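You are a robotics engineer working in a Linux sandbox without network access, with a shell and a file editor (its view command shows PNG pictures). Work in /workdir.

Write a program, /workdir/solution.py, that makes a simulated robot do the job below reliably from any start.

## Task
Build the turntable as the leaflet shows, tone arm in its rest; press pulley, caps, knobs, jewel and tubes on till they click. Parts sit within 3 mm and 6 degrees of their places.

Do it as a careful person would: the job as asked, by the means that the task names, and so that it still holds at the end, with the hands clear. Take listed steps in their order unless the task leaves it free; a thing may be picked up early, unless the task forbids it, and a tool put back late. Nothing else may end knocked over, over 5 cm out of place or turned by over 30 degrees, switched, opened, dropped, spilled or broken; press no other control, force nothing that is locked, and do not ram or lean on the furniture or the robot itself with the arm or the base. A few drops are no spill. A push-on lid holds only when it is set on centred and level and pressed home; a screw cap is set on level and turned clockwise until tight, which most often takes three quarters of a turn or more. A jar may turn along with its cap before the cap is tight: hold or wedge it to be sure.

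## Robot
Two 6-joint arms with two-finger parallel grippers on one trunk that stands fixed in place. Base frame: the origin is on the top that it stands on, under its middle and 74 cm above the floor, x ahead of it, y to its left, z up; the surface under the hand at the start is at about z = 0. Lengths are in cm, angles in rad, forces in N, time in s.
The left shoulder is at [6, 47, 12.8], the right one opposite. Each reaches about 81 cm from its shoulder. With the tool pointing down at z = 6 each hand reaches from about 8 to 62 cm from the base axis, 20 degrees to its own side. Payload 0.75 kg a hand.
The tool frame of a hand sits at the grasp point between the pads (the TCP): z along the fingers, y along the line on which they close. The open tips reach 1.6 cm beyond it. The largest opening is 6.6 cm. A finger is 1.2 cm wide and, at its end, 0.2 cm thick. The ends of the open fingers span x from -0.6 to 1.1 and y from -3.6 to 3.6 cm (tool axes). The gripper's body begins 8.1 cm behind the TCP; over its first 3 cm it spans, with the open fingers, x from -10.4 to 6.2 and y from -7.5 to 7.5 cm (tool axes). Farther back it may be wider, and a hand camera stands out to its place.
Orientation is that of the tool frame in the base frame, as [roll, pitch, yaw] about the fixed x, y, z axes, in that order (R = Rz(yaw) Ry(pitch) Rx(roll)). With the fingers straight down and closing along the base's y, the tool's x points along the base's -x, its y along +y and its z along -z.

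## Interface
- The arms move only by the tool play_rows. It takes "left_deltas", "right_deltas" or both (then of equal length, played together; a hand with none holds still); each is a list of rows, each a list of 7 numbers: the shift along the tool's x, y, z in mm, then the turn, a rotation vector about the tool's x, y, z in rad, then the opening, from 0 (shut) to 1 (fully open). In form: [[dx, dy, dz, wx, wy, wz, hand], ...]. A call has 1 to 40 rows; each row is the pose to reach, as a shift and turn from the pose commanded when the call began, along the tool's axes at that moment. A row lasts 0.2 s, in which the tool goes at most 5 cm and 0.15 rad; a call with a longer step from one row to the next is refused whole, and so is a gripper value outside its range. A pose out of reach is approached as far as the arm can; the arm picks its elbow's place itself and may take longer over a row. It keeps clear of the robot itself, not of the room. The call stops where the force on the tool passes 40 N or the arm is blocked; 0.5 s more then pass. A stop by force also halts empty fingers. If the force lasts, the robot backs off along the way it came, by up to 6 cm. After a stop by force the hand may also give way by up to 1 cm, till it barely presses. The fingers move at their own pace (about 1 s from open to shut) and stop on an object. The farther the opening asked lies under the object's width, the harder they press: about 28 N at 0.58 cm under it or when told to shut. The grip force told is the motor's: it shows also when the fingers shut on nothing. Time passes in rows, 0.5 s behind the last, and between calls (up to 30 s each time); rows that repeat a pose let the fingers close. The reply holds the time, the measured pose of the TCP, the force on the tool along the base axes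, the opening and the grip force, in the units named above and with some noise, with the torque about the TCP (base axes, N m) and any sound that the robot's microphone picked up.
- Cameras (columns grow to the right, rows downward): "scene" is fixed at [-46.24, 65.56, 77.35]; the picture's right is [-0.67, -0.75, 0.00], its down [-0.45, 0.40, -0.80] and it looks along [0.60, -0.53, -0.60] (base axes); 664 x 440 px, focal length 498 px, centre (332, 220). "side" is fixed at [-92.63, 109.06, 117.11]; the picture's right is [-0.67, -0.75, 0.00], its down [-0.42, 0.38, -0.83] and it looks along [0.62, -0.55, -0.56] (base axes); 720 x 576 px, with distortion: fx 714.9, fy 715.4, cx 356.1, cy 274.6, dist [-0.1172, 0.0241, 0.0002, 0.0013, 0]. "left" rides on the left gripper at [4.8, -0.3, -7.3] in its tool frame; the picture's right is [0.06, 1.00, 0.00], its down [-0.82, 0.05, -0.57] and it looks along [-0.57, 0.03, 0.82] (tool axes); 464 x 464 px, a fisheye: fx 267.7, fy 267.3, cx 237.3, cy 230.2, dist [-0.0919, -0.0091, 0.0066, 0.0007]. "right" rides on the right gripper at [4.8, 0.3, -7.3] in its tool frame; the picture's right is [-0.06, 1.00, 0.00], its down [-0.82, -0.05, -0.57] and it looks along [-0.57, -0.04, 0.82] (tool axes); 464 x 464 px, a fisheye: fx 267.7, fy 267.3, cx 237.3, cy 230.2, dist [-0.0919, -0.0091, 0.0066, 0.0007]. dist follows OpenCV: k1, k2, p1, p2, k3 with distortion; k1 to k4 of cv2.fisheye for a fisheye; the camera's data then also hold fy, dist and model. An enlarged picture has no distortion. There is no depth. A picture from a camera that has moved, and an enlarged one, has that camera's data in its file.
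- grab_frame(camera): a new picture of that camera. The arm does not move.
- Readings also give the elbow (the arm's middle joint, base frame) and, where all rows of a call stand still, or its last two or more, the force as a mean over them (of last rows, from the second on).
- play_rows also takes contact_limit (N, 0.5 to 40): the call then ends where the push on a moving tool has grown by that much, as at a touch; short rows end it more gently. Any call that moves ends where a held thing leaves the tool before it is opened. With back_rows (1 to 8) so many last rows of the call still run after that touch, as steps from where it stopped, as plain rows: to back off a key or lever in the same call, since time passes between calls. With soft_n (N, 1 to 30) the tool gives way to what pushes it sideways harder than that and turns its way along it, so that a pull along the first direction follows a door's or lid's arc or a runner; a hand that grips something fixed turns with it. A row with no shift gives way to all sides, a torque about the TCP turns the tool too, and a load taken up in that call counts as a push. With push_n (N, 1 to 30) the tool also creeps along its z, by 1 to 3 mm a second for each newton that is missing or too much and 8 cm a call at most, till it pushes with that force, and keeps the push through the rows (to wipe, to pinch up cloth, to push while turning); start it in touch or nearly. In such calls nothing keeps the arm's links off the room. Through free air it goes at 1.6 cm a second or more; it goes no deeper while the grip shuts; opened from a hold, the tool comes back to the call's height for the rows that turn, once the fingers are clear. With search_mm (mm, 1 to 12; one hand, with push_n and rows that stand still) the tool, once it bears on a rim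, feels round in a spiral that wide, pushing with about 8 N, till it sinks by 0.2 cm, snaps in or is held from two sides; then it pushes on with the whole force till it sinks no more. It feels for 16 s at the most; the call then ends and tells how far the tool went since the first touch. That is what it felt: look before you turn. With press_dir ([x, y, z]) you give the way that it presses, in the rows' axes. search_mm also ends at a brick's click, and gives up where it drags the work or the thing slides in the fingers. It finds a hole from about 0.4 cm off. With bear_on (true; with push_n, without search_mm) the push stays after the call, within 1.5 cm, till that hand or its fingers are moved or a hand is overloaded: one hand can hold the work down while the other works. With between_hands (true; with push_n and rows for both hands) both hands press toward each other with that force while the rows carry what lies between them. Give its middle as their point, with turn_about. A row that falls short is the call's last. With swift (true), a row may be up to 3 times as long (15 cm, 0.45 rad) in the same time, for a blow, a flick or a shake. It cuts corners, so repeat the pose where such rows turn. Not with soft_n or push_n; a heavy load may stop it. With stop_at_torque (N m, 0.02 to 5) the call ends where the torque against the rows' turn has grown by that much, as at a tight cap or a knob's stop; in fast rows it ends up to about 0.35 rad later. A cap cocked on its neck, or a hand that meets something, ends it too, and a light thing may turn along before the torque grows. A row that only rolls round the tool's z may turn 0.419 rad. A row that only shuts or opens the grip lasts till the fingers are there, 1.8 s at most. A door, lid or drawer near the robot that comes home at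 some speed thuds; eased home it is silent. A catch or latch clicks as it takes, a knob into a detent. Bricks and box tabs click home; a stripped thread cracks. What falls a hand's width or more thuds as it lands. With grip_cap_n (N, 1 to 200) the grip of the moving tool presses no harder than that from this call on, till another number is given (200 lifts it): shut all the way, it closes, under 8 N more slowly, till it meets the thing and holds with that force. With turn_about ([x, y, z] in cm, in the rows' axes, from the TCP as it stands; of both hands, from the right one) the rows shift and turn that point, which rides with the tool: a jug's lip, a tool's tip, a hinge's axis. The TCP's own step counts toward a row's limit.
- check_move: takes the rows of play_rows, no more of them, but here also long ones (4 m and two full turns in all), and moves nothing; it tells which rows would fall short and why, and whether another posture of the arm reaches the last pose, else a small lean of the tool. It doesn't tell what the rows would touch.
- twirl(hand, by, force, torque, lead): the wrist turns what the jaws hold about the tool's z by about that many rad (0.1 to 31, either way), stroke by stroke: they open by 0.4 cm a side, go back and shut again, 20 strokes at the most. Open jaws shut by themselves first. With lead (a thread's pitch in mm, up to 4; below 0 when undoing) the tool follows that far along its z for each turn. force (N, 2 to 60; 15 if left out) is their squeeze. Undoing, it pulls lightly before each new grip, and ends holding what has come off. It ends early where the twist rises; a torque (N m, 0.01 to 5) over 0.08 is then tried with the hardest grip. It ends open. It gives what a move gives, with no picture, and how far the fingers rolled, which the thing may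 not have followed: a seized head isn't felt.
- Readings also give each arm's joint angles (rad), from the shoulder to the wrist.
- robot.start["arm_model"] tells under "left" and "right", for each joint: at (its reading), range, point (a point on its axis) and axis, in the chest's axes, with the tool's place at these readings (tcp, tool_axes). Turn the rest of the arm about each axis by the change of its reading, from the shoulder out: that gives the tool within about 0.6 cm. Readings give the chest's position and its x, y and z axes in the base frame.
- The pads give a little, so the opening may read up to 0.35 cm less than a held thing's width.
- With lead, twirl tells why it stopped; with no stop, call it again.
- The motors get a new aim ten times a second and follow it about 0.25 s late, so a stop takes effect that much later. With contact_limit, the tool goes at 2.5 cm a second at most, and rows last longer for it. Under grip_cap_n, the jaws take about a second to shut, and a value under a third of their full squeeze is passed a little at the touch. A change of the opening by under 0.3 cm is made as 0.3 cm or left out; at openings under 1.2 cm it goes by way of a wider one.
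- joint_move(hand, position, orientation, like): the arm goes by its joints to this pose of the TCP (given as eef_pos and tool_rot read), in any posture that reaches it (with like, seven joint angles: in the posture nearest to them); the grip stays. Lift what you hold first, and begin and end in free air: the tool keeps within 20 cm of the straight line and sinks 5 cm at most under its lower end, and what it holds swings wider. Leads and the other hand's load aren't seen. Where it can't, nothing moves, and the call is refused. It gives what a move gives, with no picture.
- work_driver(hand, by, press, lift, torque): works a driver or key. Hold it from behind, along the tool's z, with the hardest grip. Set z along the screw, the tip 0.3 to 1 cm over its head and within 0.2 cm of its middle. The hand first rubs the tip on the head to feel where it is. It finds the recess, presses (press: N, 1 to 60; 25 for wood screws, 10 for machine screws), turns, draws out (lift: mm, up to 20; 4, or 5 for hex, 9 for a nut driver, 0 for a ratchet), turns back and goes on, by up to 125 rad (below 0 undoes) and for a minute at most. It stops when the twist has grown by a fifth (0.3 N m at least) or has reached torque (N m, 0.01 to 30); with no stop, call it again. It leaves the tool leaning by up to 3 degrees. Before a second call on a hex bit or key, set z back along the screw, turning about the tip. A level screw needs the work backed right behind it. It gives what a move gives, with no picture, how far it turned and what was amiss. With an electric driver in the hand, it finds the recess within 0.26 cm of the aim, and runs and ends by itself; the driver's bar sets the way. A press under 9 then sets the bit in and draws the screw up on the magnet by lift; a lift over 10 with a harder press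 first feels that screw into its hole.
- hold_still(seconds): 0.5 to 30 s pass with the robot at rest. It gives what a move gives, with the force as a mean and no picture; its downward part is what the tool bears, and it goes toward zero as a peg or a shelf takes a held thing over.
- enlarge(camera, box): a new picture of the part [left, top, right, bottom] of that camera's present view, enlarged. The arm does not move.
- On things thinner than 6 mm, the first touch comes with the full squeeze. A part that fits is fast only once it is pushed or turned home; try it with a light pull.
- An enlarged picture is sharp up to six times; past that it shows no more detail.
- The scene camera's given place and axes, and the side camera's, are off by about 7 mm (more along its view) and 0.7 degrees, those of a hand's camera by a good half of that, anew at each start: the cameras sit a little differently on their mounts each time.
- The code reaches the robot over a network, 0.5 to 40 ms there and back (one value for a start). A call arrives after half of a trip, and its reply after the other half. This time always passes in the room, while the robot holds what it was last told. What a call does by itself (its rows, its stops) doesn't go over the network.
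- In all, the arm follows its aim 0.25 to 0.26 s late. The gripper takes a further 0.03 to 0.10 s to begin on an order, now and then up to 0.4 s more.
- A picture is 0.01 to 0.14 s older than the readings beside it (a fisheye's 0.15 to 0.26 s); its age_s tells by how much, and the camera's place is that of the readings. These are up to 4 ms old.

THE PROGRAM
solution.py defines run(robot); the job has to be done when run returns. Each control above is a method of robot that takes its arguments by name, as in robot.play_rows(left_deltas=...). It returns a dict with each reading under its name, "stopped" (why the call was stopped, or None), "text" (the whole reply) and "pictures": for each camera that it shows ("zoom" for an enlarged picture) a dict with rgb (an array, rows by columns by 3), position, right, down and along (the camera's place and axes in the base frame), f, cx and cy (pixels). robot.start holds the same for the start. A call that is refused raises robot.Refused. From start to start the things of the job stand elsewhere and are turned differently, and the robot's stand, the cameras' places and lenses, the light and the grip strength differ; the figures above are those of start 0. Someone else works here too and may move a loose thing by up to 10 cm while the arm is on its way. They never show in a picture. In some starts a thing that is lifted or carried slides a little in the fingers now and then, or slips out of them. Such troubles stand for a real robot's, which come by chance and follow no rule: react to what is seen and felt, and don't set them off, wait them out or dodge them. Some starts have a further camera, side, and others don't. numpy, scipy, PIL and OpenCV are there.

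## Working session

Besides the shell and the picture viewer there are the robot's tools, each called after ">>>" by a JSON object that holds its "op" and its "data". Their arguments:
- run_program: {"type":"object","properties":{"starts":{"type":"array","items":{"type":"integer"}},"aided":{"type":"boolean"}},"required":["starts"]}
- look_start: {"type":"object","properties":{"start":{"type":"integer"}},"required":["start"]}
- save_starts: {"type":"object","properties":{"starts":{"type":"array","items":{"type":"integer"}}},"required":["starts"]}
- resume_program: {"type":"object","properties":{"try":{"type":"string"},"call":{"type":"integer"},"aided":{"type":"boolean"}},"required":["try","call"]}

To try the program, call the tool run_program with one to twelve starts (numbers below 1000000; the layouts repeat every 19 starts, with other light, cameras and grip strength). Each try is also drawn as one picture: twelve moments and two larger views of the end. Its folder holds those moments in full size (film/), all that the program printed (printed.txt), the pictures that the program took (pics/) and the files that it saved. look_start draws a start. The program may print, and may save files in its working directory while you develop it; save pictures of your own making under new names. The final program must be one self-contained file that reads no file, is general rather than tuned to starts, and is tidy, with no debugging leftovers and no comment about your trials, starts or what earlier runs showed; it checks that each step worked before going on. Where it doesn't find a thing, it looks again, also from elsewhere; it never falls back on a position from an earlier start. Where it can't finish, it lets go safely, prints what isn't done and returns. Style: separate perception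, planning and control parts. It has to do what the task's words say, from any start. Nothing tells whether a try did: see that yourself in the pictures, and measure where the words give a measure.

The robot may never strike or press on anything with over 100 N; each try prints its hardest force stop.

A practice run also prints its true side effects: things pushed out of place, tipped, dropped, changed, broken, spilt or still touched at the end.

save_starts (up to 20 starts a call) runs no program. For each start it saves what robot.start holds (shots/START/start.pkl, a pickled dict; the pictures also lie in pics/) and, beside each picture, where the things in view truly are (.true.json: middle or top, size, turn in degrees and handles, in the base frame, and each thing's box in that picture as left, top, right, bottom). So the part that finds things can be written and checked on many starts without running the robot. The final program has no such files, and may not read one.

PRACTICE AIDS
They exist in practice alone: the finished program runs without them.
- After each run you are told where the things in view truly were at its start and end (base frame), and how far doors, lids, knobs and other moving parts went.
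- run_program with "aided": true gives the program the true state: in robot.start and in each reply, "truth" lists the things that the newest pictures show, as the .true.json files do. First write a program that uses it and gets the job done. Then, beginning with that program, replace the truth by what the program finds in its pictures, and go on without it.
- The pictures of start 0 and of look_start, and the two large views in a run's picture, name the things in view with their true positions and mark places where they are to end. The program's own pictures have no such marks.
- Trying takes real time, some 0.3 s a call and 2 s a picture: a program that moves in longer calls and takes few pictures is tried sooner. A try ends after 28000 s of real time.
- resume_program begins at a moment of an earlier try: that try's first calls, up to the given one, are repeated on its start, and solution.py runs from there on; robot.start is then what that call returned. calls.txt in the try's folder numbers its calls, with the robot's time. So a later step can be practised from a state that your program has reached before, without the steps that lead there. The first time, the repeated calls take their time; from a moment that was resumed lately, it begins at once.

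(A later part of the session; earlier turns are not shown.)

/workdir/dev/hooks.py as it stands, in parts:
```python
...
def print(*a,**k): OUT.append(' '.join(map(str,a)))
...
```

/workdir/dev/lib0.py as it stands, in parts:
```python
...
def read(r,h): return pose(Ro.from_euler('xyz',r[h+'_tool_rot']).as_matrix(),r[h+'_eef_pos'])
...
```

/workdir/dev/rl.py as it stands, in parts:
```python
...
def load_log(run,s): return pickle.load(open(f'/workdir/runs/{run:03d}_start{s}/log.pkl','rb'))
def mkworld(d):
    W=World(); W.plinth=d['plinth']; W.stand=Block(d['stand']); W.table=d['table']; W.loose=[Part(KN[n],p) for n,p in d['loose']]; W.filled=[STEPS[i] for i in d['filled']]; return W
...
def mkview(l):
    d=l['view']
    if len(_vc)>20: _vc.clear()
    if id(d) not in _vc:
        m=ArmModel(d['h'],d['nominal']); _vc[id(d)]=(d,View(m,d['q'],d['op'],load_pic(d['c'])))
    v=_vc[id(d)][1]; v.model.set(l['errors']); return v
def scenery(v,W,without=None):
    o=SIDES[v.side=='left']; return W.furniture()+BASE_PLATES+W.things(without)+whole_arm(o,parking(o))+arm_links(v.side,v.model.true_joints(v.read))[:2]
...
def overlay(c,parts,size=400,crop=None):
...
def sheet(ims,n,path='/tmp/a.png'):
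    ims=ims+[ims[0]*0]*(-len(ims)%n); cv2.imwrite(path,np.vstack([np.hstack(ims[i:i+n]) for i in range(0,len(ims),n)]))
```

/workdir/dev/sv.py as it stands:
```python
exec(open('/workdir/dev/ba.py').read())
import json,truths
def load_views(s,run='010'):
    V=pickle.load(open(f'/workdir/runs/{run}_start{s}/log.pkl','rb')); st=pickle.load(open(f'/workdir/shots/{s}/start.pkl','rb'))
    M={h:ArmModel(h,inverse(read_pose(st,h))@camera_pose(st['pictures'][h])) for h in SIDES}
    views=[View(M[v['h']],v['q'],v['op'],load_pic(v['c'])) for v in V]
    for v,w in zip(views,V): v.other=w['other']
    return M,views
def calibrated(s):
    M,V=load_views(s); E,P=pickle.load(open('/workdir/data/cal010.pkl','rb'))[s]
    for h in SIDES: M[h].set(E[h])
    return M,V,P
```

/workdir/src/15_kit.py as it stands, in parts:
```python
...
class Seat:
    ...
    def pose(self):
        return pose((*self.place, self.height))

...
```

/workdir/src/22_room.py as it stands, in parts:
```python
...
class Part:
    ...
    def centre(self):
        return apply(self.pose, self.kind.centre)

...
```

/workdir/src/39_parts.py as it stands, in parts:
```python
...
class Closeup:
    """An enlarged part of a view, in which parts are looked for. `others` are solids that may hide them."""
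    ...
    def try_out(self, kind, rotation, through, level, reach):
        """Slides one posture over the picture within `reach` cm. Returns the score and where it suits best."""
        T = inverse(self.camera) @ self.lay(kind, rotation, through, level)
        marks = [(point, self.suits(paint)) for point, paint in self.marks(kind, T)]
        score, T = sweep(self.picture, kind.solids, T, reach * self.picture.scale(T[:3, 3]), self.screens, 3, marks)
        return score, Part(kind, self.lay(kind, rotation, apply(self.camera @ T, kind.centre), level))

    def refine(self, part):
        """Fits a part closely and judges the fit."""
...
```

```bash
cd /workdir && cat src/70_scout.py src/80_fitter.py src/90_run.py
```

```text
# =============================================================================
# Control: looking round
# =============================================================================

def believable(fit):
    return fit.support > 0.4 and fit.count > 150


class Scout:
    """Moves the cameras about to find the plinth, calibrate the arms and find the parts."""

    def __init__(self, rig):
        self.rig, self.world = rig, rig.world
        self.calibration = Calibration(rig.models)
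        self.last_view = {}
        self.hints = []      # sightings that need a closer look

    def look_from(self, side, q):
        """The view from these joint angles, or None if the arm does not get there."""
        self.rig.arms[side].jaws = 1.0
        try:
            self.rig.travel(side, q)
        except Trouble as trouble:
            print(f"A viewpoint is left out: {trouble}")
            return None
        view = self.last_view[side] = self.rig.look(side)
        return view

    def find_plinth(self):
        """Looks over the middle of the table till the plinth shows. Returns that view and the fit."""
        for (x, y), side in itertools.product(((27, 0), (24, 12), (24, -12), (38, 0), (30, 25), (30, -25)), SIDES):
            options = viewpoints(self.rig.obstacles(side), self.rig.models[side].camera, np.array([x, y, DECK_HEIGHT]),
                                 (40.0,), (0.4, 0.6, 0.2, 0.8), (0,))
            if view := next(filter(None, (self.look_from(side, q) for q in options)), None):
                fit = discover_plinth(view, self.world.turntable())
                if believable(fit):
                    self.world.plinth = on_table(view.camera @ fit.pose)
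                    return view, fit
        raise Defeat("the plinth is not to be found")

    def check_plinth(self, view, screens):
        """Notes where the plinth now stands, if this view from high above shows it."""
        solids = self.world.turntable()
        fit = max(sight_plinth(view, solids, self.world.plinth, 11.0, screens), discover_plinth(view, solids),
                  key=lambda fit: fit.support)
        if believable(fit):
            self.world.plinth = on_table(view.camera @ fit.pose)

    def calibrate(self):
        """Looks at the plinth in several postures of each arm, and maps the table from the same views."""
        view, fit = self.find_plinth()
        views = [view]
        self.learn(view, fit)
        for side in sorted(SIDES, key=lambda side: side != view.side):
            good = 0
            for view in filter(None, (self.look_from(side, q) for q in self.postures_to_calibrate(side))):
                views.append(view)
                if not good:
                    self.calibration.add_fingers(side, sight_fingers(view, [view.picture]))
                fit = sight_plinth(view, PLINTH, self.world.plinth, 2.0 if good > 1 else 6.0)
                if believable(fit):
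                    self.learn(view, fit)
                    good += 1
                if good == 5:
                    break
            if good < 3:
                raise Defeat(f"the {side} camera does not make out the plinth")
        map_table(self.world, views)
        return views

    def learn(self, view, fit):
        self.calibration.add_plinth(view.side, view.read, fit)
        self.world.plinth = self.calibration.solve(self.world.plinth)

    def postures_to_calibrate(self, side):
        """Joint angles that show the plinth, each as unlike those before as can be."""
        options = viewpoints(self.rig.obstacles(side), self.rig.models[side].camera, self.world.plinth[:3, 3],
                             (26.0, 36.0), (0.0, 0.2, 0.4, 0.6, 0.8), (0, 75, -75, 150, -150))
        options = sorted(options, key=lambda q: abs(q[5]) + q[1])
        return [options[i] for i in spread_out([q * [2, 2, 2, 1, 2, 0.6] for q in options], 9)]

    def search(self, wanted, ways, coverage, looks, views=None):
        """Looks over the table till no part of the wanted kinds is missing. Returns whether that came about.
        `ways` gives the postures to expect. If earlier `views` are given, the table is mapped further, too."""
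        rig = self.rig
        for _ in range(looks):
            choice = coverage.best_view(self.last_view, {side: rig.obstacles(side) for side in SIDES},
                                        {side: rig.scenery(side) for side in SIDES})
            if view := choice and self.look_from(*choice):
                unknown = self.examine(view, ways)
                coverage.strike(view, self.in_view(view), unknown)
                if views is not None:
                    views.append(view)
                    map_table(self.world, views)
                self.follow_hints()
            if not set(wanted) & set(self.world.missing()):
                return True
        return False

    def survey(self):
        """Calibrates the arms and finds the parts of the kit."""
        views, coverage = self.calibrate(), Coverage(self.world)
        if not self.search(KINDS, as_packed, coverage, 8, views):
            self.search(KINDS, as_fallen, coverage, 16, views)

    def find_again(self, kind, about):
        """Looks for a part that was last known near `about`: nearby first, then on the turntable, then everywhere.
        If that is in vain, all is gone over again in case the part leans on something."""
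        first_looks = 1 if self.world.beyond_deck(about) < 0.0 else 2
        for ways in (as_fallen, as_propped):
            nearby = Coverage(self.world, about)
            for stage, (coverage, looks) in enumerate([(nearby, first_looks), (nearby, 8), (Coverage(self.world), 16)]):
                if self.search([kind], ways, coverage, looks) or self.search_tiles(kind, ways, about, stage):
                    return
        self.world.missed = []

    def views_of(self, point, distance, first=0):
        """Yields views of a point from above, each from another side than those before."""
        rig, things, options = self.rig, self.world.things(), []
        for further in (0.0, 7.0, 14.0, 21.0):
            if len(options) < 4:
                options += [(side, q) for side in SIDES for q in viewpoints(
                    rig.obstacles(side), rig.models[side].camera, point, (distance + further,), (0.0, 0.3, 0.6), (0, 90, -90))]
        options.sort(key=lambda option: posture_cost(option[1]) + (option[0] != rig.working))
        eyes = [(tool_pose(side, q) @ rig.models[side].camera)[:3, 3] for side, q in options]
        clear = [i for i, eye in enumerate(eyes) if not hidden_by(things, eye, point[None])[0]]
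        if len(clear) > 5:
            options, eyes = [options[i] for i in clear], [eyes[i] for i in clear]
        return filter(None, (self.look_from(*options[i]) for i in spread_out(eyes, 5)[first:]))

    def close_looks(self, part):
        """Yields views of a part's place from up to five sides, each with an enlarged picture of it."""
        for view in self.views_of(part.centre, 19.0 + 0.7 * part.kind.extent):
            yield view, self.rig.zoom(view, part.centre, part.kind.extent + 2.0)

    def follow_hints(self):
        """Looks closely wherever a missing part has been glimpsed."""
        for hint in best_first(self.hints):
            if hint.part.kind in self.world.missing() and self.world.has_room_for(hint.part):
                self.inspect(hint.part)
        self.hints = []

    def inspect(self, glimpsed):
        """Looks at a thing from several sides, and enters the part on which the views agree."""
        inquiry, part, score = Inquiry(self.world, glimpsed), None, 0.0
        for count, (view, picture) in enumerate(self.close_looks(glimpsed), 1):
            inquiry.add(Closeup(view, picture, self.in_view(view)))
            part, score, lead = inquiry.verdict()
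            if count == 3 and score < SURE:
                inquiry.allow_for_props()
                part, score, lead = inquiry.verdict()
            too_low, enough = ((FAINT, 1.0), (0.0, SURE), (LIKELY, RECOGNISED))[min(count, 3) - 1]
            if score < too_low or (score > enough and lead > 0.05):
                break
        if score > LIKELY:
            self.world.take_note(part)

    def search_tiles(self, kind, ways, about, stage):
        """Goes over the turntable piece by piece, from another side at each stage, and at first only near `about`.
        Returns whether the part is found."""
        tiles = self.world.tiles()
        if stage == 0:
            tiles = tiles[np.linalg.norm((tiles - about)[:, :2], axis=1) < 20.0]
        while len(tiles):
            first = tiles[np.argmin(np.linalg.norm(tiles - about, axis=1))]
            near = np.linalg.norm(tiles - first, axis=1) < 13.0
            group, tiles = tiles[near], tiles[~near]
            if view := next(self.views_of(group.mean(0), 30.0, stage), None):
                for tile in group:
                    closeup = Closeup(view, self.rig.zoom(view, tile, 5.0 + kind.extent), self.in_view(view))
                    self.believe(closeup.recognise(ways([kind]), tile, 5.0, tile[2]), [kind])
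                self.follow_hints()
            if kind not in self.world.missing():
                return True
        return False

    def in_view(self, view, without=None):
        return self.rig.scenery(view.side, without) + arm_links(view.side, view.model.true_joints(view.read))[:2]

    def examine(self, view, ways):
        """Enlarges what the view shows besides the known things. Returns the spots that remain unknown."""
        for part in absent_parts(view, self.world, lambda part: self.in_view(view, part)):
            self.world.loose.remove(part)
        unknown = []
        while True:
            spots = [spot for spot in unexplained_spots(view, self.world, self.in_view(view))
                     if all(np.linalg.norm(spot.point - other.point) > 1.0 for other in unknown)]
            worthwhile = [spot for spot in spots if unit(view.camera[:3, 3] - spot.point)[2] > 0.72]
            if not worthwhile or not self.world.missing():
                return unknown + spots
            spot = min(worthwhile, key=lambda spot: (not spot.whole, np.linalg.norm(spot.point - view.camera[:3, 3])))
            if not self.identify(view, spot, ways):
                unknown.append(spot)

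    def identify(self, view, spot, ways):
        closeup = Closeup(view, self.rig.zoom(view, spot.point, spot.radius + 2.5), self.in_view(view))
        kinds = [kind for kind in KINDS if kind.extent < 2.2 * spot.radius + (1.0 if spot.whole else 2.5)]
        fallen = [kind for kind in kinds if ways is not as_packed and kind in self.world.missing()]
        groups = ways(fallen), as_packed(kind for kind in kinds if kind not in fallen)
        reach = min(spot.radius + 1.0, 5.0)
        return self.believe([each for group in groups for each in closeup.recognise(group, spot.point, reach, 0.0)], fallen)

    def believe(self, sightings, fallen):
        """Enters the best sighting if it is sure and not of a part that may have fallen; else it may become a hint.
        Returns whether that told anything new."""
        best = next((each for each in best_first(sightings) if each.score > LIKELY and self.world.has_room_for(each.part)), None)
        if best is None:
            return False
        if best.score > SURE and best.part.kind not in fallen:
            return self.world.take_note(best.part)
        self.hints.append(best)
        return False
# =============================================================================
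# Control: taking the parts and fitting them
# =============================================================================

OUTLINED = 0.15          # the least that a part's edges bear it out, whatever it mirrors
HOME = 0.25              # a part that is nearer than this to its home is down
PUSHES = (6.0, 12.0, 17.0, 22.0, 26.0, 29.0, 32.0, 35.0, 38.0, 41.0)     # N; a push fit is tried with each in turn
FIRM = 32.0              # N, as measured; more than any push fit takes
AIM_OFFSETS = [(0, 0, 0)] * 3 + [(0.12, 0, 0), (-0.12, 0, 0), (0, 0.12, 0), (0, -0.12, 0)]


class Fitter:
    """Brings the parts to their seats one at a time, and checks each step."""

    def __init__(self, rig, scout):
        self.rig, self.scout, self.world = rig, scout, rig.world
        self.move = None            # the move under way
        self.in_doubt = None        # a part that may no longer be where it was last known to be
        self.firm_presses = 0       # with which the part now due has been tried in vain
        self.poke_shift = {}        # by arm: where to press that part, from its middle

    def fit(self, seat):
        failures = collections.Counter()
        self.firm_presses, self.poke_shift = 0, {side: np.zeros(3) for side in SIDES}
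        for _ in range(24):
            try:
                self.empty_hand()
                if seat in self.world.filled:
                    self.poke(seat, failures)
                else:
                    self.carry_out(self.choose(seat, failures))
                if self.world.is_done(seat) or self.firm_presses >= 8:
                    return
            except Trouble as trouble:
                print(f"{seat.kind.name}: {trouble}; trying again")
                failures[self.move and self.move.grip] += 1
        raise Defeat(f"the {seat.kind.name} could not be fitted")

    def choose(self, seat, failures):
        """The next move towards filling a seat. Missing parts are looked for first."""
        if self.in_doubt is not None:
            if self.in_doubt.confirmed:
                self.world.missed.append(self.in_doubt)
            self.scout.find_again(self.in_doubt.kind, self.in_doubt.centre)
            self.in_doubt = None
        if not any(part.kind is seat.kind for part in self.world.loose):
            self.scout.find_again(seat.kind, self.world.plinth[:3, 3])
        if move := next_move(self.world, seat, self.rig.in_reach, failures):
            return move
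        self.in_doubt = next((part for part in self.world.loose if part.kind is seat.kind), None)
        if self.in_doubt is None:
            raise Defeat(f"the {seat.kind.name} is not to be found")
        if failures[None] > 2:
            raise Defeat(f"the {seat.kind.name} cannot be reached")
        self.world.loose.remove(self.in_doubt)
        raise Trouble("it seems to lie out of reach")

    def carry_out(self, move):
        self.move = move
        if self.pick(move):
            self.insert(move) if move.seat else self.put_down(move, move.place)
        self.move = None

    def empty_hand(self):
        """Leaves the hand empty and in free air, if a move has been broken off."""
        if self.move is None:
            return
        arm = self.rig.arms[self.move.grip.side]
        if arm.holds:
            self.put_down(self.move, self.move.pick)
            self.in_doubt = self.world.loose.pop()
            self.in_doubt.confirmed = self.move.part.confirmed
        else:
            if arm.load and self.in_doubt is None:
                self.in_doubt = Part(arm.load.kind, arm.pose @ arm.load.pose)
            arm.set_jaws(self.move.grip.opening)
            arm.reach(raised(arm.side, arm.pose, arm.pose[2, 3] + 4.0), free=False)
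        self.move = None

    def pick(self, move):
        """Looks at the part from just above, and takes it if it lies as was planned for."""
        part, side, kind = move.part, move.grip.side, move.part.kind
        arm = self.rig.use(side)
        arm.jaws = move.grip.opening / FULL_OPENING
        rise = apply(part.pose, kind.points)[:, 2].max() - apply(move.pick, PINCH)[2] + 2.2
        self.rig.travel(side, joints_for(side, raised(side, move.pick, move.pick[2, 3] + rise)))
        view = self.rig.look(side)
        sighting = Closeup(view, view.picture, self.scout.in_view(view, part)).confirm(part, 1.5)
        self.world.loose.remove(part)
        self.in_doubt = part
        if sighting.score < RECOGNISED and not (part.confirmed and sighting.edges > OUTLINED):
            return False
        held = inverse(move.pick) @ part.pose
        goal = sighting.part.pose @ inverse(held)
        gap = self.rig.obstacles(side).gap(joints_for(side, goal), bare_hull(arm.opening))
        if np.linalg.norm(sighting.part.centre - part.centre) > 1.0 or gap < 0.1:
            self.world.loose.append(sighting.part)
            self.in_doubt = None
            return False
        move.pick = goal
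        arm.reach(*[raised(side, goal, goal[2, 3] + height) for height in (rise - 1.0, 1.0, 0.0)], speed=1.5)
        arm.settle(goal, 0.12, 0.1)
        if arm.pose[2, 3] > goal[2, 3] + 0.4:
            raise Trouble("the fingers came down on something")
        actual = inverse(arm.pose) @ sighting.part.pose
        arm.grasp(Part(kind, shifted(actual, (held - actual)[:3, 3] * [0, 1, 0])), move.grip.hold.width)
        self.in_doubt = None
        return True

    def look_at_load(self, arm):
        """Learns how the part sits in the fingers. Returns the view."""
        view = self.rig.look(arm.side)
        held, fit = sight_held(view, arm.load)
        if fit.support > 0.25:
            arm.load.pose = held
        return view

    def put_down(self, move, tool):
        """Sets the held part down where it would rest with the tool at this pose."""
        arm, kind = self.rig.arms[move.grip.side], move.part.kind
        level = Part(kind, tool @ inverse(move.grip.tool(kind))).level
        self.rig.travel(arm.side, joints_for(arm.side, shifted(tool, 1.5 * UP)))
        self.look_at_load(arm)
        part = Part(kind, settled(kind, tool @ arm.load.pose))
        part.pose = resting(kind, part.pose[:3, :3], np.array([*part.centre[:2], level]))
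        way = Approach(part.pose, arm.load, arm.pose)
        arm.reach(way.tool(0.5), speed=0.8)
        for depth in (0.0, 0.15):
            if way.height(arm.pose) > 0.03:
                arm.reach(way.tool(-depth), speed=0.4, free=False)
        self.world.loose.append(Part(kind, settled(kind, way.home)))
        self.let_go(arm)

    def let_go(self, arm):
        """Opens the fingers and draws them up clear of the part."""
        top = apply(arm.pose @ arm.load.pose, arm.load.kind.points)[:, 2].max()
        arm.set_jaws(min(arm.load_width + 0.8, FULL_OPENING))
        arm.reach(raised(arm.side, arm.pose, arm.pose[2, 3] + top - apply(arm.pose, PINCH)[2] + 2.5), free=False)

    def insert(self, move):
        arm, seat = self.rig.arms[move.grip.side], move.seat
        depth = seat.mouth - seat.height
        hover = raised(arm.side, move.place, move.place[2, 3] + depth + 1.2)
        self.rig.travel(arm.side, joints_for(arm.side, hover))
        self.rig.listen()
        self.firm_presses = 0
        for offset in AIM_OFFSETS:
            plinth = self.sight_plinth_at(self.look_at_load(arm), seat)
            way = Approach(shifted(plinth @ seat.pose, offset), arm.load, arm.pose)
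            arm.reach(way.tool(depth + 0.4), speed=0.8)
            arm.settle(way.tool(depth + 0.4), 0.06, 0.2)
            if self.slide_down(arm, way, depth, HOME + 0.2 * seat.clicks):
                break
            arm.relax()
            arm.reach(raised(arm.side, arm.pose, hover[2, 3]), hover, speed=1.0, free=False)
        else:
            raise Trouble("it does not go onto its seat")
        pushes = PUSHES[1:5] if seat.kind is TUBE else PUSHES[:3] if seat.clicks else (4.0,)
        self.press_home(arm, way.tool(0.0), way.held[:3, 3], pushes)
        self.world.filled.append(seat)
        self.let_go(arm)
        self.check_fitted(seat, self.rig.look(arm.side))

    def sight_plinth_at(self, view, seat):
        """The plinth's pose as it shows about a seat."""
        arm = self.rig.arms[view.side]
        screens = [view.hand, (arm.load.solids if arm.load else [], inverse(arm.model.camera))]
        plinth, fit = sight_seat(view, self.world.turntable(), self.world.plinth, seat, screens)
        if fit.support < 0.3 or np.linalg.norm((plinth @ seat.pose - self.world.plinth @ seat.pose)[:2, 3]) > 1.3:
            arm.reach(raised(arm.side, arm.pose, 26.0))
            self.scout.check_plinth(self.rig.look(arm.side), screens)
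            raise Trouble("the plinth is not where it was")
        return plinth

    def slide_down(self, arm, way, depth, near):
        """Lowers the part step by step, and jiggles it if it sticks once it has begun to enter.
        Returns whether it came `near` its home."""
        stuck = 0
        while (height := way.height(arm.pose)) > near:
            entered, on_chamfer = height < depth - 0.35, height < depth - 0.15
            if stuck > (3 if entered else 2 if on_chamfer else 1):
                return False
            if stuck:
                arm.press(way.tool(height - 0.1), way.foot(arm.pose), 2.0 + 2.0 * stuck, wiggle=1.5 * on_chamfer)
            else:
                step = min(height, 1.2 if entered else height - depth + 0.55)
                arm.reach(way.tool(height - step), speed=0.8 if entered else 0.25, free=False)
            if np.linalg.norm((way.foot(arm.pose) - way.home[:3, 3])[:2]) > 0.6:
                return False
            gained = height - way.height(arm.pose)
            stuck = 0 if gained > (0.25 if stuck else max(step - 0.25, 0.1)) else stuck + 1
        return True

    def press_home(self, arm, tool, point, pushes):
        """Pushes down at a point of the tool's frame, harder and harder till there is a click, the tool sinks
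        past where it should end, or the push is firm. Returns whether it came to a firm push, and the point's drift."""
        try:
            for push in pushes:
                sunk = tool[2, 3] - arm.pose[2, 3]
                if self.rig.clicked or sunk > 0.6 or (push > 20.0 and arm.force > FIRM):
                    break
                arm.press(shifted(tool, -sunk * UP), apply(arm.pose, point), push)
        except Trouble:
            if arm.aim_known:
                raise
            return True, np.zeros(3)
        firm, drift = arm.force > FIRM, (apply(arm.pose, point) - apply(tool, point)) * [1, 1, 0]
        arm.relax()
        return firm, drift

    def poke(self, seat, failures):
        """Presses a fitted part home with the shut fingertips. As a push off its middle cocks it, the next one
        is aimed against the way in which this one drifts."""
        part = Part(seat.kind, self.world.plinth @ seat.pose)
        choice = Planner(self.world, part, self.rig.in_reach, failures).best_poke()
        if choice is None:
            raise Defeat(f"the {seat.kind.name} cannot be pressed on")
        poke, poised = choice
        failures[poke] += 1
        arm = self.rig.use(poke.side)
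        arm.jaws = 0.0
        self.rig.travel(arm.side, joints_for(arm.side, raised(arm.side, poised, poised[2, 3] + 1.0)))
        plinth = self.sight_plinth_at(self.rig.look(arm.side), seat)
        poised = shifted(plinth @ inverse(self.world.plinth) @ poised, self.poke_shift[arm.side])
        arm.reach(poised, speed=0.6)
        arm.settle(poised, 0.06, 0.15)
        touching = shifted(poised, -poke.POISE * UP)
        arm.reach(touching, speed=0.3, free=False)
        firm, drift = self.press_home(arm, touching, np.array([TIP_X, 0.0, TIP_Z]), PUSHES)
        self.poke_shift[arm.side] = np.clip(self.poke_shift[arm.side] - 0.1 * unit(drift), -0.25, 0.25)
        arm.reach(raised(arm.side, arm.pose, poised[2, 3] + 2.0), speed=1.0, free=False)
        self.check_fitted(seat)
        self.firm_presses += firm

    def check_fitted(self, seat, view=None):
        """Makes sure that a part is home: by its click, or else by sight, in case of doubt from several sides.
        If it is not, it counts as loose again."""
        if seat.clicks and self.rig.clicked:
            self.world.clicked.append(seat)
            return
        home, found = Part(seat.kind, self.world.plinth @ seat.pose), None
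        looks = itertools.chain([(view, view.picture)] if view else [], itertools.islice(self.scout.close_looks(home), 3))
        for view, picture in looks:
            step = sight_fitted(view, picture, self.world, seat)
            if step is not None and step[2] < 0.55 and np.linalg.norm(step[3:]) < min(0.1, 0.6 / seat.kind.extent):
                return
            found = found if step is None else step
        self.world.vacate(seat)
        if found is None:
            self.in_doubt = home
        else:
            self.world.loose.append(Part(seat.kind, nudged(home.pose, found)))
        raise Trouble("it is not in its place")

    def stand_down(self):
        """Sets down whatever is still held, and parks the working arm."""
        for _ in range(3):
            try:
                self.empty_hand()
                return self.rig.use(None)
            except Trouble as trouble:
                print(f"While clearing the hands: {trouble}")


def run(robot):
    world = World()
    rig = Rig(robot, world)
    scout = Scout(rig)
    fitter = Fitter(rig, scout)
    try:
        rig.begin()
        scout.survey()
        for seat in STEPS:
            fitter.fit(seat)
    except (Trouble, Defeat) as trouble:
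        print(f"Stopped: {trouble}.")
    fitter.stand_down()
    undone = [seat.kind.name + " (on, but not heard to click)" * (seat in world.filled)
              for seat in STEPS if not world.is_done(seat)]
    print("Not done: " + ", ".join(undone) if undone else "The turntable is built.")
```

```bash
cd /workdir && cat dev/rl.py dev/hooks.py; ls dev; cat dev/inq2.py | head -60
```

```text
exec(open('/workdir/dev/sv.py').read())
import os
KN={k.name:k for k in KINDS}
def load_log(run,s): return pickle.load(open(f'/workdir/runs/{run:03d}_start{s}/log.pkl','rb'))
def mkworld(d):
    W=World(); W.plinth=d['plinth']; W.stand=Block(d['stand']); W.table=d['table']; W.loose=[Part(KN[n],p) for n,p in d['loose']]; W.filled=[STEPS[i] for i in d['filled']]; return W
_vc={}
def mkview(l):
    d=l['view']
    if len(_vc)>20: _vc.clear()
    if id(d) not in _vc:
        m=ArmModel(d['h'],d['nominal']); _vc[id(d)]=(d,View(m,d['q'],d['op'],load_pic(d['c'])))
    v=_vc[id(d)][1]; v.model.set(l['errors']); return v
def scenery(v,W,without=None):
    o=SIDES[v.side=='left']; return W.furniture()+BASE_PLATES+W.things(without)+whole_arm(o,parking(o))+arm_links(v.side,v.model.true_joints(v.read))[:2]
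def mkclose(l):
    v=mkview(l); W=mkworld(l['world']); p=load_pic(l['zoom'])
    return Closeup(v,p,scenery(v,W)),W
def tdist(s,name,c):
    L=[np.array(t['centre'])-c for t in truths.load(s%19) if name in t['name']]
    return min(L,key=np.linalg.norm) if L else None
def overlay(c,parts,size=400,crop=None):
    im=np.clip(c.picture.rgb[...,::-1],0,255).astype(np.uint8); back=inverse(c.camera); x0=y0=0; w=im.shape[1]
    if crop:
        loc=apply(back,parts[0].centre); m=c.picture.project(loc); w=int(min(2*crop*c.picture.scale(loc),im.shape[0])); x0,y0=np.clip(m-w/2,0,im.shape[0]-w).astype(int); im=im[y0:y0+w,x0:x0+w]
    k=size/w; im=cv2.resize(im,(size,size),interpolation=cv2.INTER_CUBIC)
    for p,col in zip(parts,[(0,0,255),(255,0,0),(0,255,255)]*9):
        pts=edges_in(c.picture,p.kind.solids,back@p.pose,c.screens,pitch=7/k)[0]
        for u in (c.picture.project(apply(back@p.pose,pts))+0.5-[x0,y0])*k: cv2.circle(im,tuple(u.astype(int).tolist()),1,col,-1)
    return im
def crop(l,point,r,size=250,text=''):
    v=mkview(l); pic=load_pic(l['zoom']) if l['what']=='zoom' else v.picture; loc=apply(inverse(v.camera),point); m=pic.project(loc); w=max(int(2*r*pic.scale(loc)),8)
    im=cv2.resize(cv2.getRectSubPix(np.clip(pic.rgb[...,::-1],0,255).astype(np.uint8).copy(),(w,w),tuple(map(float,m))),(size,size),interpolation=cv2.INTER_CUBIC)
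    cv2.putText(im,text or str(l['n']),(3,14),0,0.5,(0,255,255),1); return im
def sheet(ims,n,path='/tmp/a.png'):
    ims=ims+[ims[0]*0]*(-len(ims)%n); cv2.imwrite(path,np.vstack([np.hstack(ims[i:i+n]) for i in range(0,len(ims),n)]))


# ---- development hooks (never in the final program)
import pickle, time, traceback, base64, zlib
LOG=[]; CALLS=[]; DEV={}; RESUME=None
OUT=[]
import faulthandler; FAULT=open('fault.txt','w'); faulthandler.enable(FAULT)
def print(*a,**k): OUT.append(' '.join(map(str,a)))
def say(*a): print(*[np.round(x,2).tolist() if isinstance(x,(np.ndarray,float,np.floating)) else x for x in a])
def pack(c):
    c=dict(c); c['png']=cv2.imencode('.png',np.asarray(c.pop('rgb'))[...,::-1])[1]; return c
def hook(owner,name):
    def deco(f):
        old=owner[name] if isinstance(owner,dict) else getattr(owner,name)
        new=lambda *a,**k: f(old,*a,**k)
        owner.__setitem__(name,new) if isinstance(owner,dict) else setattr(owner,name,new)
    return deco
@hook(Picture,'__init__')
def _(old,self,data): old(self,data); self.data=data
def vdump(view):
    if not hasattr(view,'dump'): view.dump=dict(h=view.side,q=view.read,op=view.opening,c=pack(view.picture.data),nominal=view.model.nominal_camera)
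    return dict(view=view.dump,errors=view.model.errors.copy())
def wdump(w): return dict(plinth=w.plinth,stand=w.stand.corners,table=w.table,loose=[(p.kind.name,p.pose.copy()) for p in w.loose],filled=[STEPS.index(s) for s in w.filled])
def log(what,view=None,**k): LOG.append(dict(what=what,n=len(CALLS),step=DEV.get('step'),world=wdump(DEV['rig'].world),**(vdump(view) if view else {}),**k))
class Counting:
    def __init__(self,robot): self._r=robot
    def __getattr__(self,name):
        f=getattr(self._r,name)
        if name in('start','Refused') or not callable(f): return f
        def g(**k):
            c=dict(name=name,step=DEV.get('step'),phase=DEV.get('phase')); CALLS.append(c); r=f(**k)
            if name in('play_rows','joint_move'):
                c.update({x:r.get(x) for x in('time_s','stopped','heard')})
                if r['stopped'] or r.get('heard') not in(None,'snap'): say('   !',len(CALLS),c['phase'],(r['stopped'] or '')[:90],r.get('heard'))
                if 'short' in r['text']: say('   ! short',len(CALLS),c['phase'],r['text'][max(0,r['text'].index('short')-80):][:200].replace('\n',' | '))
            if name=='check_move': c['text']=r['text']
            if r.get('truth'): c['truth']=r['truth']
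            faulthandler.dump_traceback_later(900,file=FAULT)
            return r
        return g
@hook(Arm,'jump')
def _(old,self,q):
    if self.aim is not None: say('   jump',self.side,len(CALLS),np.degrees(self.aim-self.read))
    old(self,q)
@hook(Rig,'__init__')
def _(old,self,robot,world): DEV['rig']=self; old(self,robot,world)
@hook(Arm,'note')
def _(old,self,r):
    old(self,r); s=self.side
    if CALLS: CALLS[-1].update(side=s,aim=None if self.aim is None else self.aim.copy(),read=self.read,op=self.opening,F=r[s+'_contact_force'],T=r[s+'_wrist_torque'],grip=r[s+'_grip_force'])
@hook(Rig,'look')
def _(old,self,side):
    v=old(self,side); a=self.arms[side]; log('look',v,phase=DEV.get('phase'),load=a.load and (a.load.kind.name,a.load.pose.copy())); return v
@hook(Rig,'zoom')
def _(old,self,view,point,radius):
    p=old(self,view,point,radius); log('zoom',view,zoom=pack(p.data),point=point,radius=radius); return p
def phased(cls,name):
    @hook(cls,name)
    def _(old,*a,**k):
        was=DEV.get('phase'); DEV['phase']=name
        try: return old(*a,**k)
        finally: DEV['phase']=was
for n in('pick','put_down','insert','poke','slide_down','press_home','check_fitted','empty_hand','let_go'): phased(Fitter,n)
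for n in('search','calibrate','search_tiles'): phased(Scout,n)
def snapshot(f):
    r=f.rig; return dict(world=wdump(r.world),working=r.working,arms={s:dict(nominal=a.model.nominal_camera,errors=a.model.errors.copy(),aim=a.aim.copy(),jaws=a.jaws,trim=a.trim.copy(),known=a.aim_known) for s,a in r.arms.items()})
@hook(Fitter,'fit')
def _(old,self,seat):
    i=DEV['step']=STEPS.index(seat)
    if self.world.is_done(seat) or i<DEV.get('from',0): return
    if i>=DEV.get('until',99): raise Defeat('dev stop')
    log('step',state=snapshot(self)); say(i,seat.kind.name,'call',len(CALLS)); return old(self,seat)
@hook(Fitter,'choose')
def _(old,self,*a):
    t=time.process_time(); m=old(self,*a); say(' move',m.part.kind.name if m.part.kind is not STEPS[DEV['step']].kind else '',m.grip.side,m.grip.hold.spin,m.grip.tilt,'up' if m.part.pose[2,2]>.7 else 'DOWN' if m.part.pose[2,2]<-.7 else 'ly','seat' if m.seat else 'relay',m.part.centre,'cost',m.cost,'cpu',round(time.process_time()-t)); log('move',kind=m.part.kind.name,pose=m.part.pose.copy(),pick=m.pick,place=m.place); return m
@hook(Closeup,'refine')
def _(old,self,part):
    s=old(self,part)
    if DEV.get('phase')=='pick': say(' hover',s.score,s.part.centre)
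    return s
@hook(globals(),'sight_held')
def _(old,view,load):
    g,f=old(view,load); d=difference(g,load.pose); say(' held',f.support,d[:3],np.degrees(d[3:]).round(0)); return g,f
@hook(globals(),'fit_edges')
def _(old,*a,**k): f=old(*a,**k); DEV.setdefault('fits',[]).append(f.support); del DEV['fits'][:-9]; return f
@hook(globals(),'showing_through')
def _(old,*a): DEV['thru']=r=old(*a); return r
@hook(globals(),'sight_fitted')
def _(old,view,pic,world,seat):
    d=old(view,pic,world,seat); n=len(np.arange(0.0, seat.mouth - seat.height + 0.4, 0.8)); say(' after',max(DEV['fits'][-n:]),DEV['thru'],*(('NONE',) if d is None else (d[:3],np.degrees(d[3:]).round(0)))); return d
@hook(Fitter,'slide_down')
def _(old,self,arm,way,*a):
    k=len(CALLS); off=lambda q: way.foot(tool_pose(arm.side,arm.model.true_joints(q)))-way.home[:3,3]
    try: return old(self,arm,way,*a)
    finally: say(' down',off(CALLS[k-1]['read']),[round(float(off(c['read'])[2]),2) for c in CALLS[k:] if 'read' in c],off(arm.read)[:2]); DEV['way']=way
@hook(Fitter,'press_home')
def _(old,self,arm,tool,point,pushes):
    k=len(CALLS); off=lambda q: apply(tool_pose(arm.side,arm.model.true_joints(q)),point)-apply(tool,point)
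    try: return old(self,arm,tool,point,pushes)
    finally: say(' press',*[' '.join([','.join(str(int(x)) for x in c['F']),'('+','.join(str(int(round(100*x))) for x in off(c['read']))+')',c['heard'] or '']) for c in CALLS[k-1:] if 'read' in c],'CLICK' if self.rig.clicked else '')
@hook(Planner,'best_poke')
def _(old,self):
    r=old(self); say(' poke',r and r[0]); return r
for nm in('survey','find_again','search_tiles'):
  @hook(Scout,nm)
  def _(old,self,*a,nm=nm,**k):
    n=len(CALLS); m=[x.name for x in self.world.missing()]; r=old(self,*a,**k); say(' search',nm,m if len(m)<5 else len(m),'->',[x.name for x in self.world.missing()],'calls',len(CALLS)-n); return r
def truly(p):
    T=[t for c in CALLS[-14:] for t in c.get('truth',[]) if p.kind.name in t['name'] and math.dist(t['centre'],p.centre)<1.5]
    return f"TRUE{T[-1]['tilt']}" if T else ''
def told(p): return f'{p.kind.name} t{np.degrees(np.arccos(p.pose[2,2].clip(-1,1))):.0f} {p.centre.round(1).tolist()} {truly(p)}'
@hook(Scout,'believe')
def _(old,self,S,fallen):
    n=len(self.hints); r=old(self,S,fallen)
    if len(self.hints)>n: s=self.hints[-1]; say('  hint',told(s.part),f'e{s.edges:.2f} c{s.colours:.2f} g{s.ground:.2f}={s.score:.2f}','call',len(CALLS))
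    return r
@hook(Inquiry,'verdict')
def _(old,self):
    r=old(self); say('  verdict',len(self.closeups),r[0] and told(r[0]),r[1],r[2],'call',len(CALLS)); return r
@hook(Arm,'play')
def _(old,self,aims):
    try: old(self,aims)
    finally: CALLS[-1]['aim2']=self.aim.copy()
@hook(globals(),'run')
def _(old,robot):
    try:
        if RESUME:
            S=pickle.loads(zlib.decompress(base64.b64decode(RESUME))); KN={k.name:k for k in KINDS}; CALLS.extend(dict(name='old',step=None) for _ in range(S['n']))
            def begin(rig):
                W,d=rig.world,S['world']; W.plinth=d['plinth']; W.stand=Block(d['stand']); W.table=d['table']; W.loose=[Part(KN[n],p) for n,p in d['loose']]; W.filled=[STEPS[i] for i in d['filled']]; W.clicked=[s for s in W.filled if STEPS.index(s) not in S.get('unclicked',())]; rig.working=S['working']
                for s,a in rig.arms.items():
                    d=S['arms'][s]; a.model.nominal_camera=d['nominal']; a.model.set(d['errors']); a.aim,a.jaws,a.trim,a.aim_known=d['aim'],d['jaws'],d['trim'],d['known']
            robot.start.setdefault('pictures',{})
            for s in SIDES: robot.start['pictures'].setdefault(s,dict(position=[0,0,0],right=[1,0,0],down=[0,1,0],along=[0,0,1]))
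            Rig.begin=begin; Scout.survey=lambda self: self.last_view.update({s:self.rig.look(s) for s in SIDES})
        old(Counting(robot))
    except Exception: print(traceback.format_exc()[-900:])
    log('end'); pickle.dump(LOG,open('log.pkl','wb')); pickle.dump(CALLS,open('calls.pkl','wb'))
    open('dev.txt','w').write('\n'.join(OUT)+'\n'); import sys; sys.stdout.write(OUT[-1][:150])
aim.py
armfit.py
at.py
ba.py
build.sh
calls.py
caltest.py
capfit.py
cm.py
dr.py
drop2.sh
drops.py
droptest.py
ed.py
fall.py
fallpic.py
fallshow.py
fh.py
hooks.py
hov.py
inq.py
inq2.py
inqeval.py
inqeval.sh
inqshow.py
inqsum.py
lib0.py
mkinq.py
model0.py
mont.py
paints.py
partfit.py
planall.py
plantest.py
recdata.py
rectest.py
res.py
ringscan.py
rl.py
sec.sh
st.py
sv.py
touch2.sh
touchtest.py
truths.py
viz.py
# inq2.py run:start:call ... : lists the best guesses of an inspection
import sys; A=sys.argv[1:]; sys.argv=sys.argv[:1]
exec(open('/workdir/dev/rl.py').read()); import time; cv2.setNumThreads(1)
if os.environ.get('X'): exec(open(os.environ['X']).read())
ims=[]; Ls={}
def told(p): return f'{p.kind.name} t{np.degrees(np.arccos(p.pose[2,2].clip(-1,1))):.0f} h{np.degrees(np.arctan2(p.pose[1,2],p.pose[0,2])):.0f} {p.centre.round(1).tolist()}'
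for a in A:
    r,s,n,*k=a.split(':'); r,s,n=int(r),int(s),int(n)
    if (r,s) not in Ls: Ls={(r,s):load_log(r,s)}
    Z=[l for l in Ls[r,s] if l['what']=='zoom' and n<=l['n']<n+14]; Z=[l for l in Z if np.allclose(l['point'],Z[0]['point'])]
    kind=min(KINDS,key=lambda k:abs(k.extent+2-Z[0]['radius'])); p=Z[0]['point']; level=0.0 if p[2]<4.6 else DECK_HEIGHT if p[2]<8.8 else 8.8
    R=min(kind.rests,key=lambda R:abs(apply(resting(kind,R,UP*level),kind.centre)[2]-p[2])); g=Part(kind,resting(kind,R,np.array([p[0],p[1],level])))
    I=Inquiry(mkworld(Z[0]['world']),g)
    for l in Z: I.add(mkclose(l)[0])
    print(a); seen=[]
    for q,S in sorted(I.guesses.items(),key=lambda e:-np.mean([x.score for x in e[1]])):
        if any(q.lies_like(o) for o in seen) or len(seen)>=2: continue
        seen.append(q); print('  ',told(q),f'{np.mean([x.score for x in S]):.2f}',*[f'| e{x.edges:.2f} c{x.colours:.2f} g{x.ground:.2f}' for x in S])
        ims+=([overlay(c,[x.part],230,x.part.kind.extent*1.3) for c,x in zip(I.closeups,S)]+[np.zeros((230,230,3),np.uint8)]*2)[:3]
if ims: sheet(ims,6,os.environ.get('OUT','/tmp/a.png'))
```

```bash
cd /workdir && cat > /tmp/t1.py <<'E'
exec(open('/workdir/dev/rl.py').read())
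L=load_log(40,1)
ims=[]
for i,l in enumerate(L):
    if l['what']=='look' and l.get('phase')=='pick' and 1200<=l['n']<=1215:
        mv=[m for m in L[:i] if m['what']=='move'][-1]
        v=mkview(l); W=mkworld(l['world']); part=min(W.loose,key=lambda p:np.linalg.norm(p.pose-mv['pose']))
        c=Closeup(v,v.picture,scenery(v,W,part))
        sc,p1=c.try_out(part.kind,part.pose[:3,:3],part.centre,part.level,1.5)
        a=c.refine(p1); b=c.refine(part)
        print(l['n'],part.kind.name,part.centre.round(2),'swept',round(sc,2),p1.centre.round(2),f'e{a.edges:.2f} c{a.colours:.2f} g{a.ground:.2f}',round(a.score,2),'| direct',b.part.centre.round(2),f'e{b.edges:.2f} c{b.colours:.2f} g{b.ground:.2f}',round(b.score,2))
        ims.append(overlay(c,[a.part,b.part],400,6))
sheet(ims,3)
E
python3 /tmp/t1.py; cat src/30_picture.py
```

```text
1207 arm rest [ 49.76 -22.7    2.94] swept 0.67 [ 48.54 -22.74   2.91] e0.21 c0.79 g0.83 0.42 | direct [ 49.71 -22.76   2.96] e0.41 c0.58 g0.99 0.54
1209 arm rest [ 48.32 -22.68   2.91] swept 0.69 [ 48.89 -22.78   2.91] e0.19 c0.60 g0.91 0.37 | direct [ 48.37 -22.71   2.9 ] e0.17 c0.80 g0.84 0.38
# =============================================================================
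# Perception: pictures, and fitting known shapes to their edges
# =============================================================================

PIXEL_ORIGIN = -0.5
FISHEYE_RADIUS = 250.0
EDGE_NOISE, EDGE_HALF = 1.5, 5.0     # slopes of colour that count as no edge, and as half a clear one


def values_at(image, pixels):
    """An image's values at an array of pixels with two leading dimensions."""
    return cv2.remap(image, np.asarray(pixels, np.float32), None, cv2.INTER_LINEAR, borderMode=cv2.BORDER_REPLICATE)


class Picture:
    """One picture with its lens. Points are given in the camera's frame (right, down, along)."""

    def __init__(self, data):
        rgb = np.asarray(data["rgb"], np.float32)
        self.size = np.array(rgb.shape[1::-1])
        self.focal = np.array([data["f"], data.get("fy", data["f"])])
        self.centre = np.array([data["cx"], data["cy"]]) + PIXEL_ORIGIN
        self.fisheye = np.array(data["dist"]) if data.get("model") == "fisheye" else None
        self.smooth = cv2.GaussianBlur(rgb, (0, 0), 0.9)
        self.evened = self.smooth * np.float32(np.clip(140 / (np.percentile(rgb, 75) + 1), 0.8, 2.2))

    def project(self, points):
        if self.fisheye is None:
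            return points[..., :2] / np.maximum(points[..., 2:], 1e-3) * self.focal + self.centre
        radial = np.linalg.norm(points[..., :2], axis=-1, keepdims=True) + 1e-12
        return points[..., :2] / radial * self.bend(np.arctan2(radial, points[..., 2:])) * self.focal + self.centre

    def bend(self, angle):
        k, a = self.fisheye, angle * angle
        return angle * (1 + a * (k[0] + a * (k[1] + a * (k[2] + a * k[3]))))

    def rays(self, pixels):
        """Unit directions through the given pixels."""
        flat = (np.asarray(pixels, float) - self.centre) / self.focal
        if self.fisheye is None:
            return unit(np.concatenate([flat, np.ones_like(flat[..., :1])], -1))
        table = np.linspace(0, 1.6, 400)
        angle = np.interp(np.linalg.norm(flat, axis=-1, keepdims=True), self.bend(table), table)
        return np.concatenate([unit(flat) * np.sin(angle), np.cos(angle)], -1)

    def grid(self, stride=1):
        """Unit directions through every `stride`-th pixel."""
        u, v = (np.arange(0, size, stride) + (stride - 1) / 2 for size in self.size)
        return self.rays(np.stack(np.meshgrid(u, v), -1))

    def shows(self, points, margin=3.0):
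        pixels = self.project(points)
        inside = np.all((pixels > margin) & (pixels < self.size - 1 - margin), -1) & (points[..., 2] > 0.5)
        if self.fisheye is not None:
            inside &= np.linalg.norm(pixels - self.centre, axis=-1) < FISHEYE_RADIUS - margin
        return inside

    def scale(self, point):
        """Pixels per cm at a point."""
        return self.focal[0] / (np.linalg.norm(point) if self.fisheye is not None else max(point[2], 1.0))

    def trace(self, points, tangents):
        """Pixels of edge points, and the edges' normals in the picture."""
        pixels = self.project(points)
        along = unit(self.project(points + 1e-3 * tangents) - pixels)
        return pixels, np.stack([-along[..., 1], along[..., 0]], -1)

    def find_edges(self, pixels, normals, reach):
        """For each point, the offset along its normal of the likeliest edge, and that edge's clarity (0 to 1)."""
        steps = np.arange(-reach - 1.5, reach + 1.51, 0.5)
        across = pixels[:, None] + steps[:, None] * normals[:, None]
        aside = np.stack([normals[:, 1], -normals[:, 0]], 1)[:, None] * 1.5
        left, middle, right = (values_at(self.evened, across + side * aside) for side in (-1, 0, 1))
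        profile = (left + middle + right) / 3
        slope = np.linalg.norm(profile[:, 2:] - profile[:, :-2], axis=2)
        askew = np.linalg.norm(right - left, axis=2)[:, 2:-2] / 3
        before, here, after = slope[:, :-2], slope[:, 1:-1], slope[:, 2:]
        strength = np.maximum(here - 1.5 * askew - EDGE_NOISE, 0) * ((here >= before) & (here > after))
        clarity = strength / (strength + EDGE_HALF)
        best = np.argmax(clarity * np.exp(-0.8 * (steps[2:-2] / reach) ** 2), axis=1)
        before, here, after, clarity = (a[np.arange(len(best)), best] for a in (before, here, after, clarity))
        fine = 0.25 * (before - after) / np.minimum(before - 2 * here + after, -1e-6)
        return steps[2:-2][best] + np.clip(fine, -0.25, 0.25), clarity

    @functools.lru_cache(maxsize=6)
    def edge_maps(self, slack):
        """For each of eight edge directions, how clearly such an edge lies within `slack` pixels of each pixel."""
        gx, gy = (cv2.Sobel(self.evened, cv2.CV_32F, *order, scale=1 / 8) for order in ((1, 0), (0, 1)))
        xx, xy, yy = (gx * gx).sum(2), (gx * gy).sum(2), (gy * gy).sum(2)
        maps = []
        for angle in np.arange(8) * math.pi / 8:
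            c, s = math.cos(angle), math.sin(angle)
            across, along = (np.sqrt(np.maximum(a * a * xx + 2 * a * b * xy + b * b * yy, 0)) for a, b in ((c, s), (-s, c)))
            strength = np.maximum(across - 1.5 * along - EDGE_NOISE, 0)
            clarity = cv2.dilate(strength / (strength + EDGE_HALF), np.ones((2 * slack + 1,) * 2))
            maps.append(cv2.GaussianBlur(clarity, (0, 0), 0.5 + 0.5 * slack))
        return maps


def showing(picture, T, points, screens):
    """Which points of a thing that stands at T are in the picture and not behind the screens.

    `screens` lists (solids, pose) of other things that may stand in the way.
    """
    keep = picture.shows(apply(T, points))
    for others, at in screens:
        keep[keep] = ~hidden_by(others, inverse(at)[:3, 3], apply(inverse(at) @ T, points[keep]))
    return keep


def edges_in(picture, solids, T, screens=(), pitch=4.0, most=900):
    """The edge points and tangents of `solids` (in their own frame) that show when they stand at T."""
    nearest = min((apply(T, solid.centre) for solid in solids), key=np.linalg.norm)
    points, tangents = visible_edges(solids, inverse(T)[:3, 3], max(pitch / picture.scale(nearest), 0.02))
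    keep = np.flatnonzero(showing(picture, T, points, screens))
    keep = keep[np.unique(np.linspace(0, len(keep) - 1, min(most, len(keep))).astype(int))]
    return points[keep], tangents[keep]


def sweep(picture, solids, T, reach, screens=(), slack=1, marks=()):
    """Slide the outline of `solids` over the picture by up to `reach` pixels. Returns the best score and pose.

    `marks` pairs further points of the solids with maps that tell how well each pixel suits them.
    """
    points, tangents = edges_in(picture, solids, T, screens, most=300)
    if len(points) < 10:
        return 0.0, T
    pixels, normals = picture.trace(apply(T, points), tangents @ T[:3, :3].T)
    bins = np.round(np.arctan2(normals[:, 1], normals[:, 0]) * 8 / math.pi).astype(int) % 8
    maps, reach = picture.edge_maps(slack), int(reach)
    scores = summed_windows([maps[k] for k in bins], pixels, reach)
    if marks:
        spots, suits = zip(*marks)
        scores = (scores + summed_windows(suits, picture.project(apply(T, spots)), reach)) / 2
    v, u = np.unravel_index(np.argmax(scores), scores.shape)
    middle = pixels.mean(0)
    turn = turn_between(*picture.rays([middle, middle + [u - reach, v - reach]]))
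    return float(scores[v, u]), pose(rotation=turn) @ T


def summed_windows(maps, pixels, reach):
    """The mean of the square windows about each pixel in its map."""
    total, side = np.zeros((2 * reach + 1,) * 2, np.float32), 2 * reach + 1
    for image, (u, v) in zip(maps, np.round(pixels).astype(int) - reach):
        window = image[max(v, 0):max(v + side, 0), max(u, 0):max(u + side, 0)]
        total[max(-v, 0):, max(-u, 0):][:window.shape[0], :window.shape[1]] += window
    return total / len(pixels)


@dataclass
class Fit:
    pose: np.ndarray          # of the thing, in the camera's frame
    information: np.ndarray   # what the edges alone tell about nudges of that pose
    support: float            # how clearly the expected edges were found, 0 to 1
    count: int                # edge points that were looked for


def fit_edges(pictures, solids, start, prior, screens=(), reaches=(8, 5, 3, 2, 2), expected=None):
    """Move `solids` from pose `start` till their edges lie on those of the pictures (all from one viewpoint).

    `prior` is the information matrix that holds the pose near `expected`.
    """
    T, expected = start, start if expected is None else expected
    information, support, count = np.zeros((6, 6)), 0.0, 0
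    for reach in reaches:
        found = []
        for picture in pictures:
            points, tangents = edges_in(picture, solids, T, screens)
            if len(points) > 5:
                pixels, normals = picture.trace(apply(T, points), tangents @ T[:3, :3].T)
                offsets, clarity = picture.find_edges(pixels, normals, reach)
                found.append((picture, points, normals, (pixels * normals).sum(1) + offsets, clarity))
        if not found:
            return Fit(T, np.zeros((6, 6)), 0.0, 0)

        def misses(at):
            return np.concatenate([(p.project(apply(at, points)) * normals).sum(1) - levels
                                   for p, points, normals, levels, _ in found])

        clarity = np.concatenate([entry[4] for entry in found])
        miss = misses(T)
        slopes = np.stack([(misses(nudged(T, step)) - miss) / 1e-4 for step in 1e-4 * np.eye(6)], 1)
        pull, step = difference(expected, T), np.zeros(6)
        for width in (0.6 * reach, 0.4 * reach, 0.3 * reach, 0.25 * reach):
            weights = clarity ** 2 / (1 + ((miss + slopes @ step) / width) ** 2) ** 2 / (0.75 * reach) ** 2
            information = slopes.T @ (weights[:, None] * slopes)
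            step = np.linalg.solve(information + prior, prior @ pull - slopes.T @ (weights * miss))
        T = nudged(T, step)
        support, count = float(np.mean(clarity * np.exp(-((miss + slopes @ step) / 1.2) ** 2))), len(miss)
    return Fit(T, information, support, count)
```

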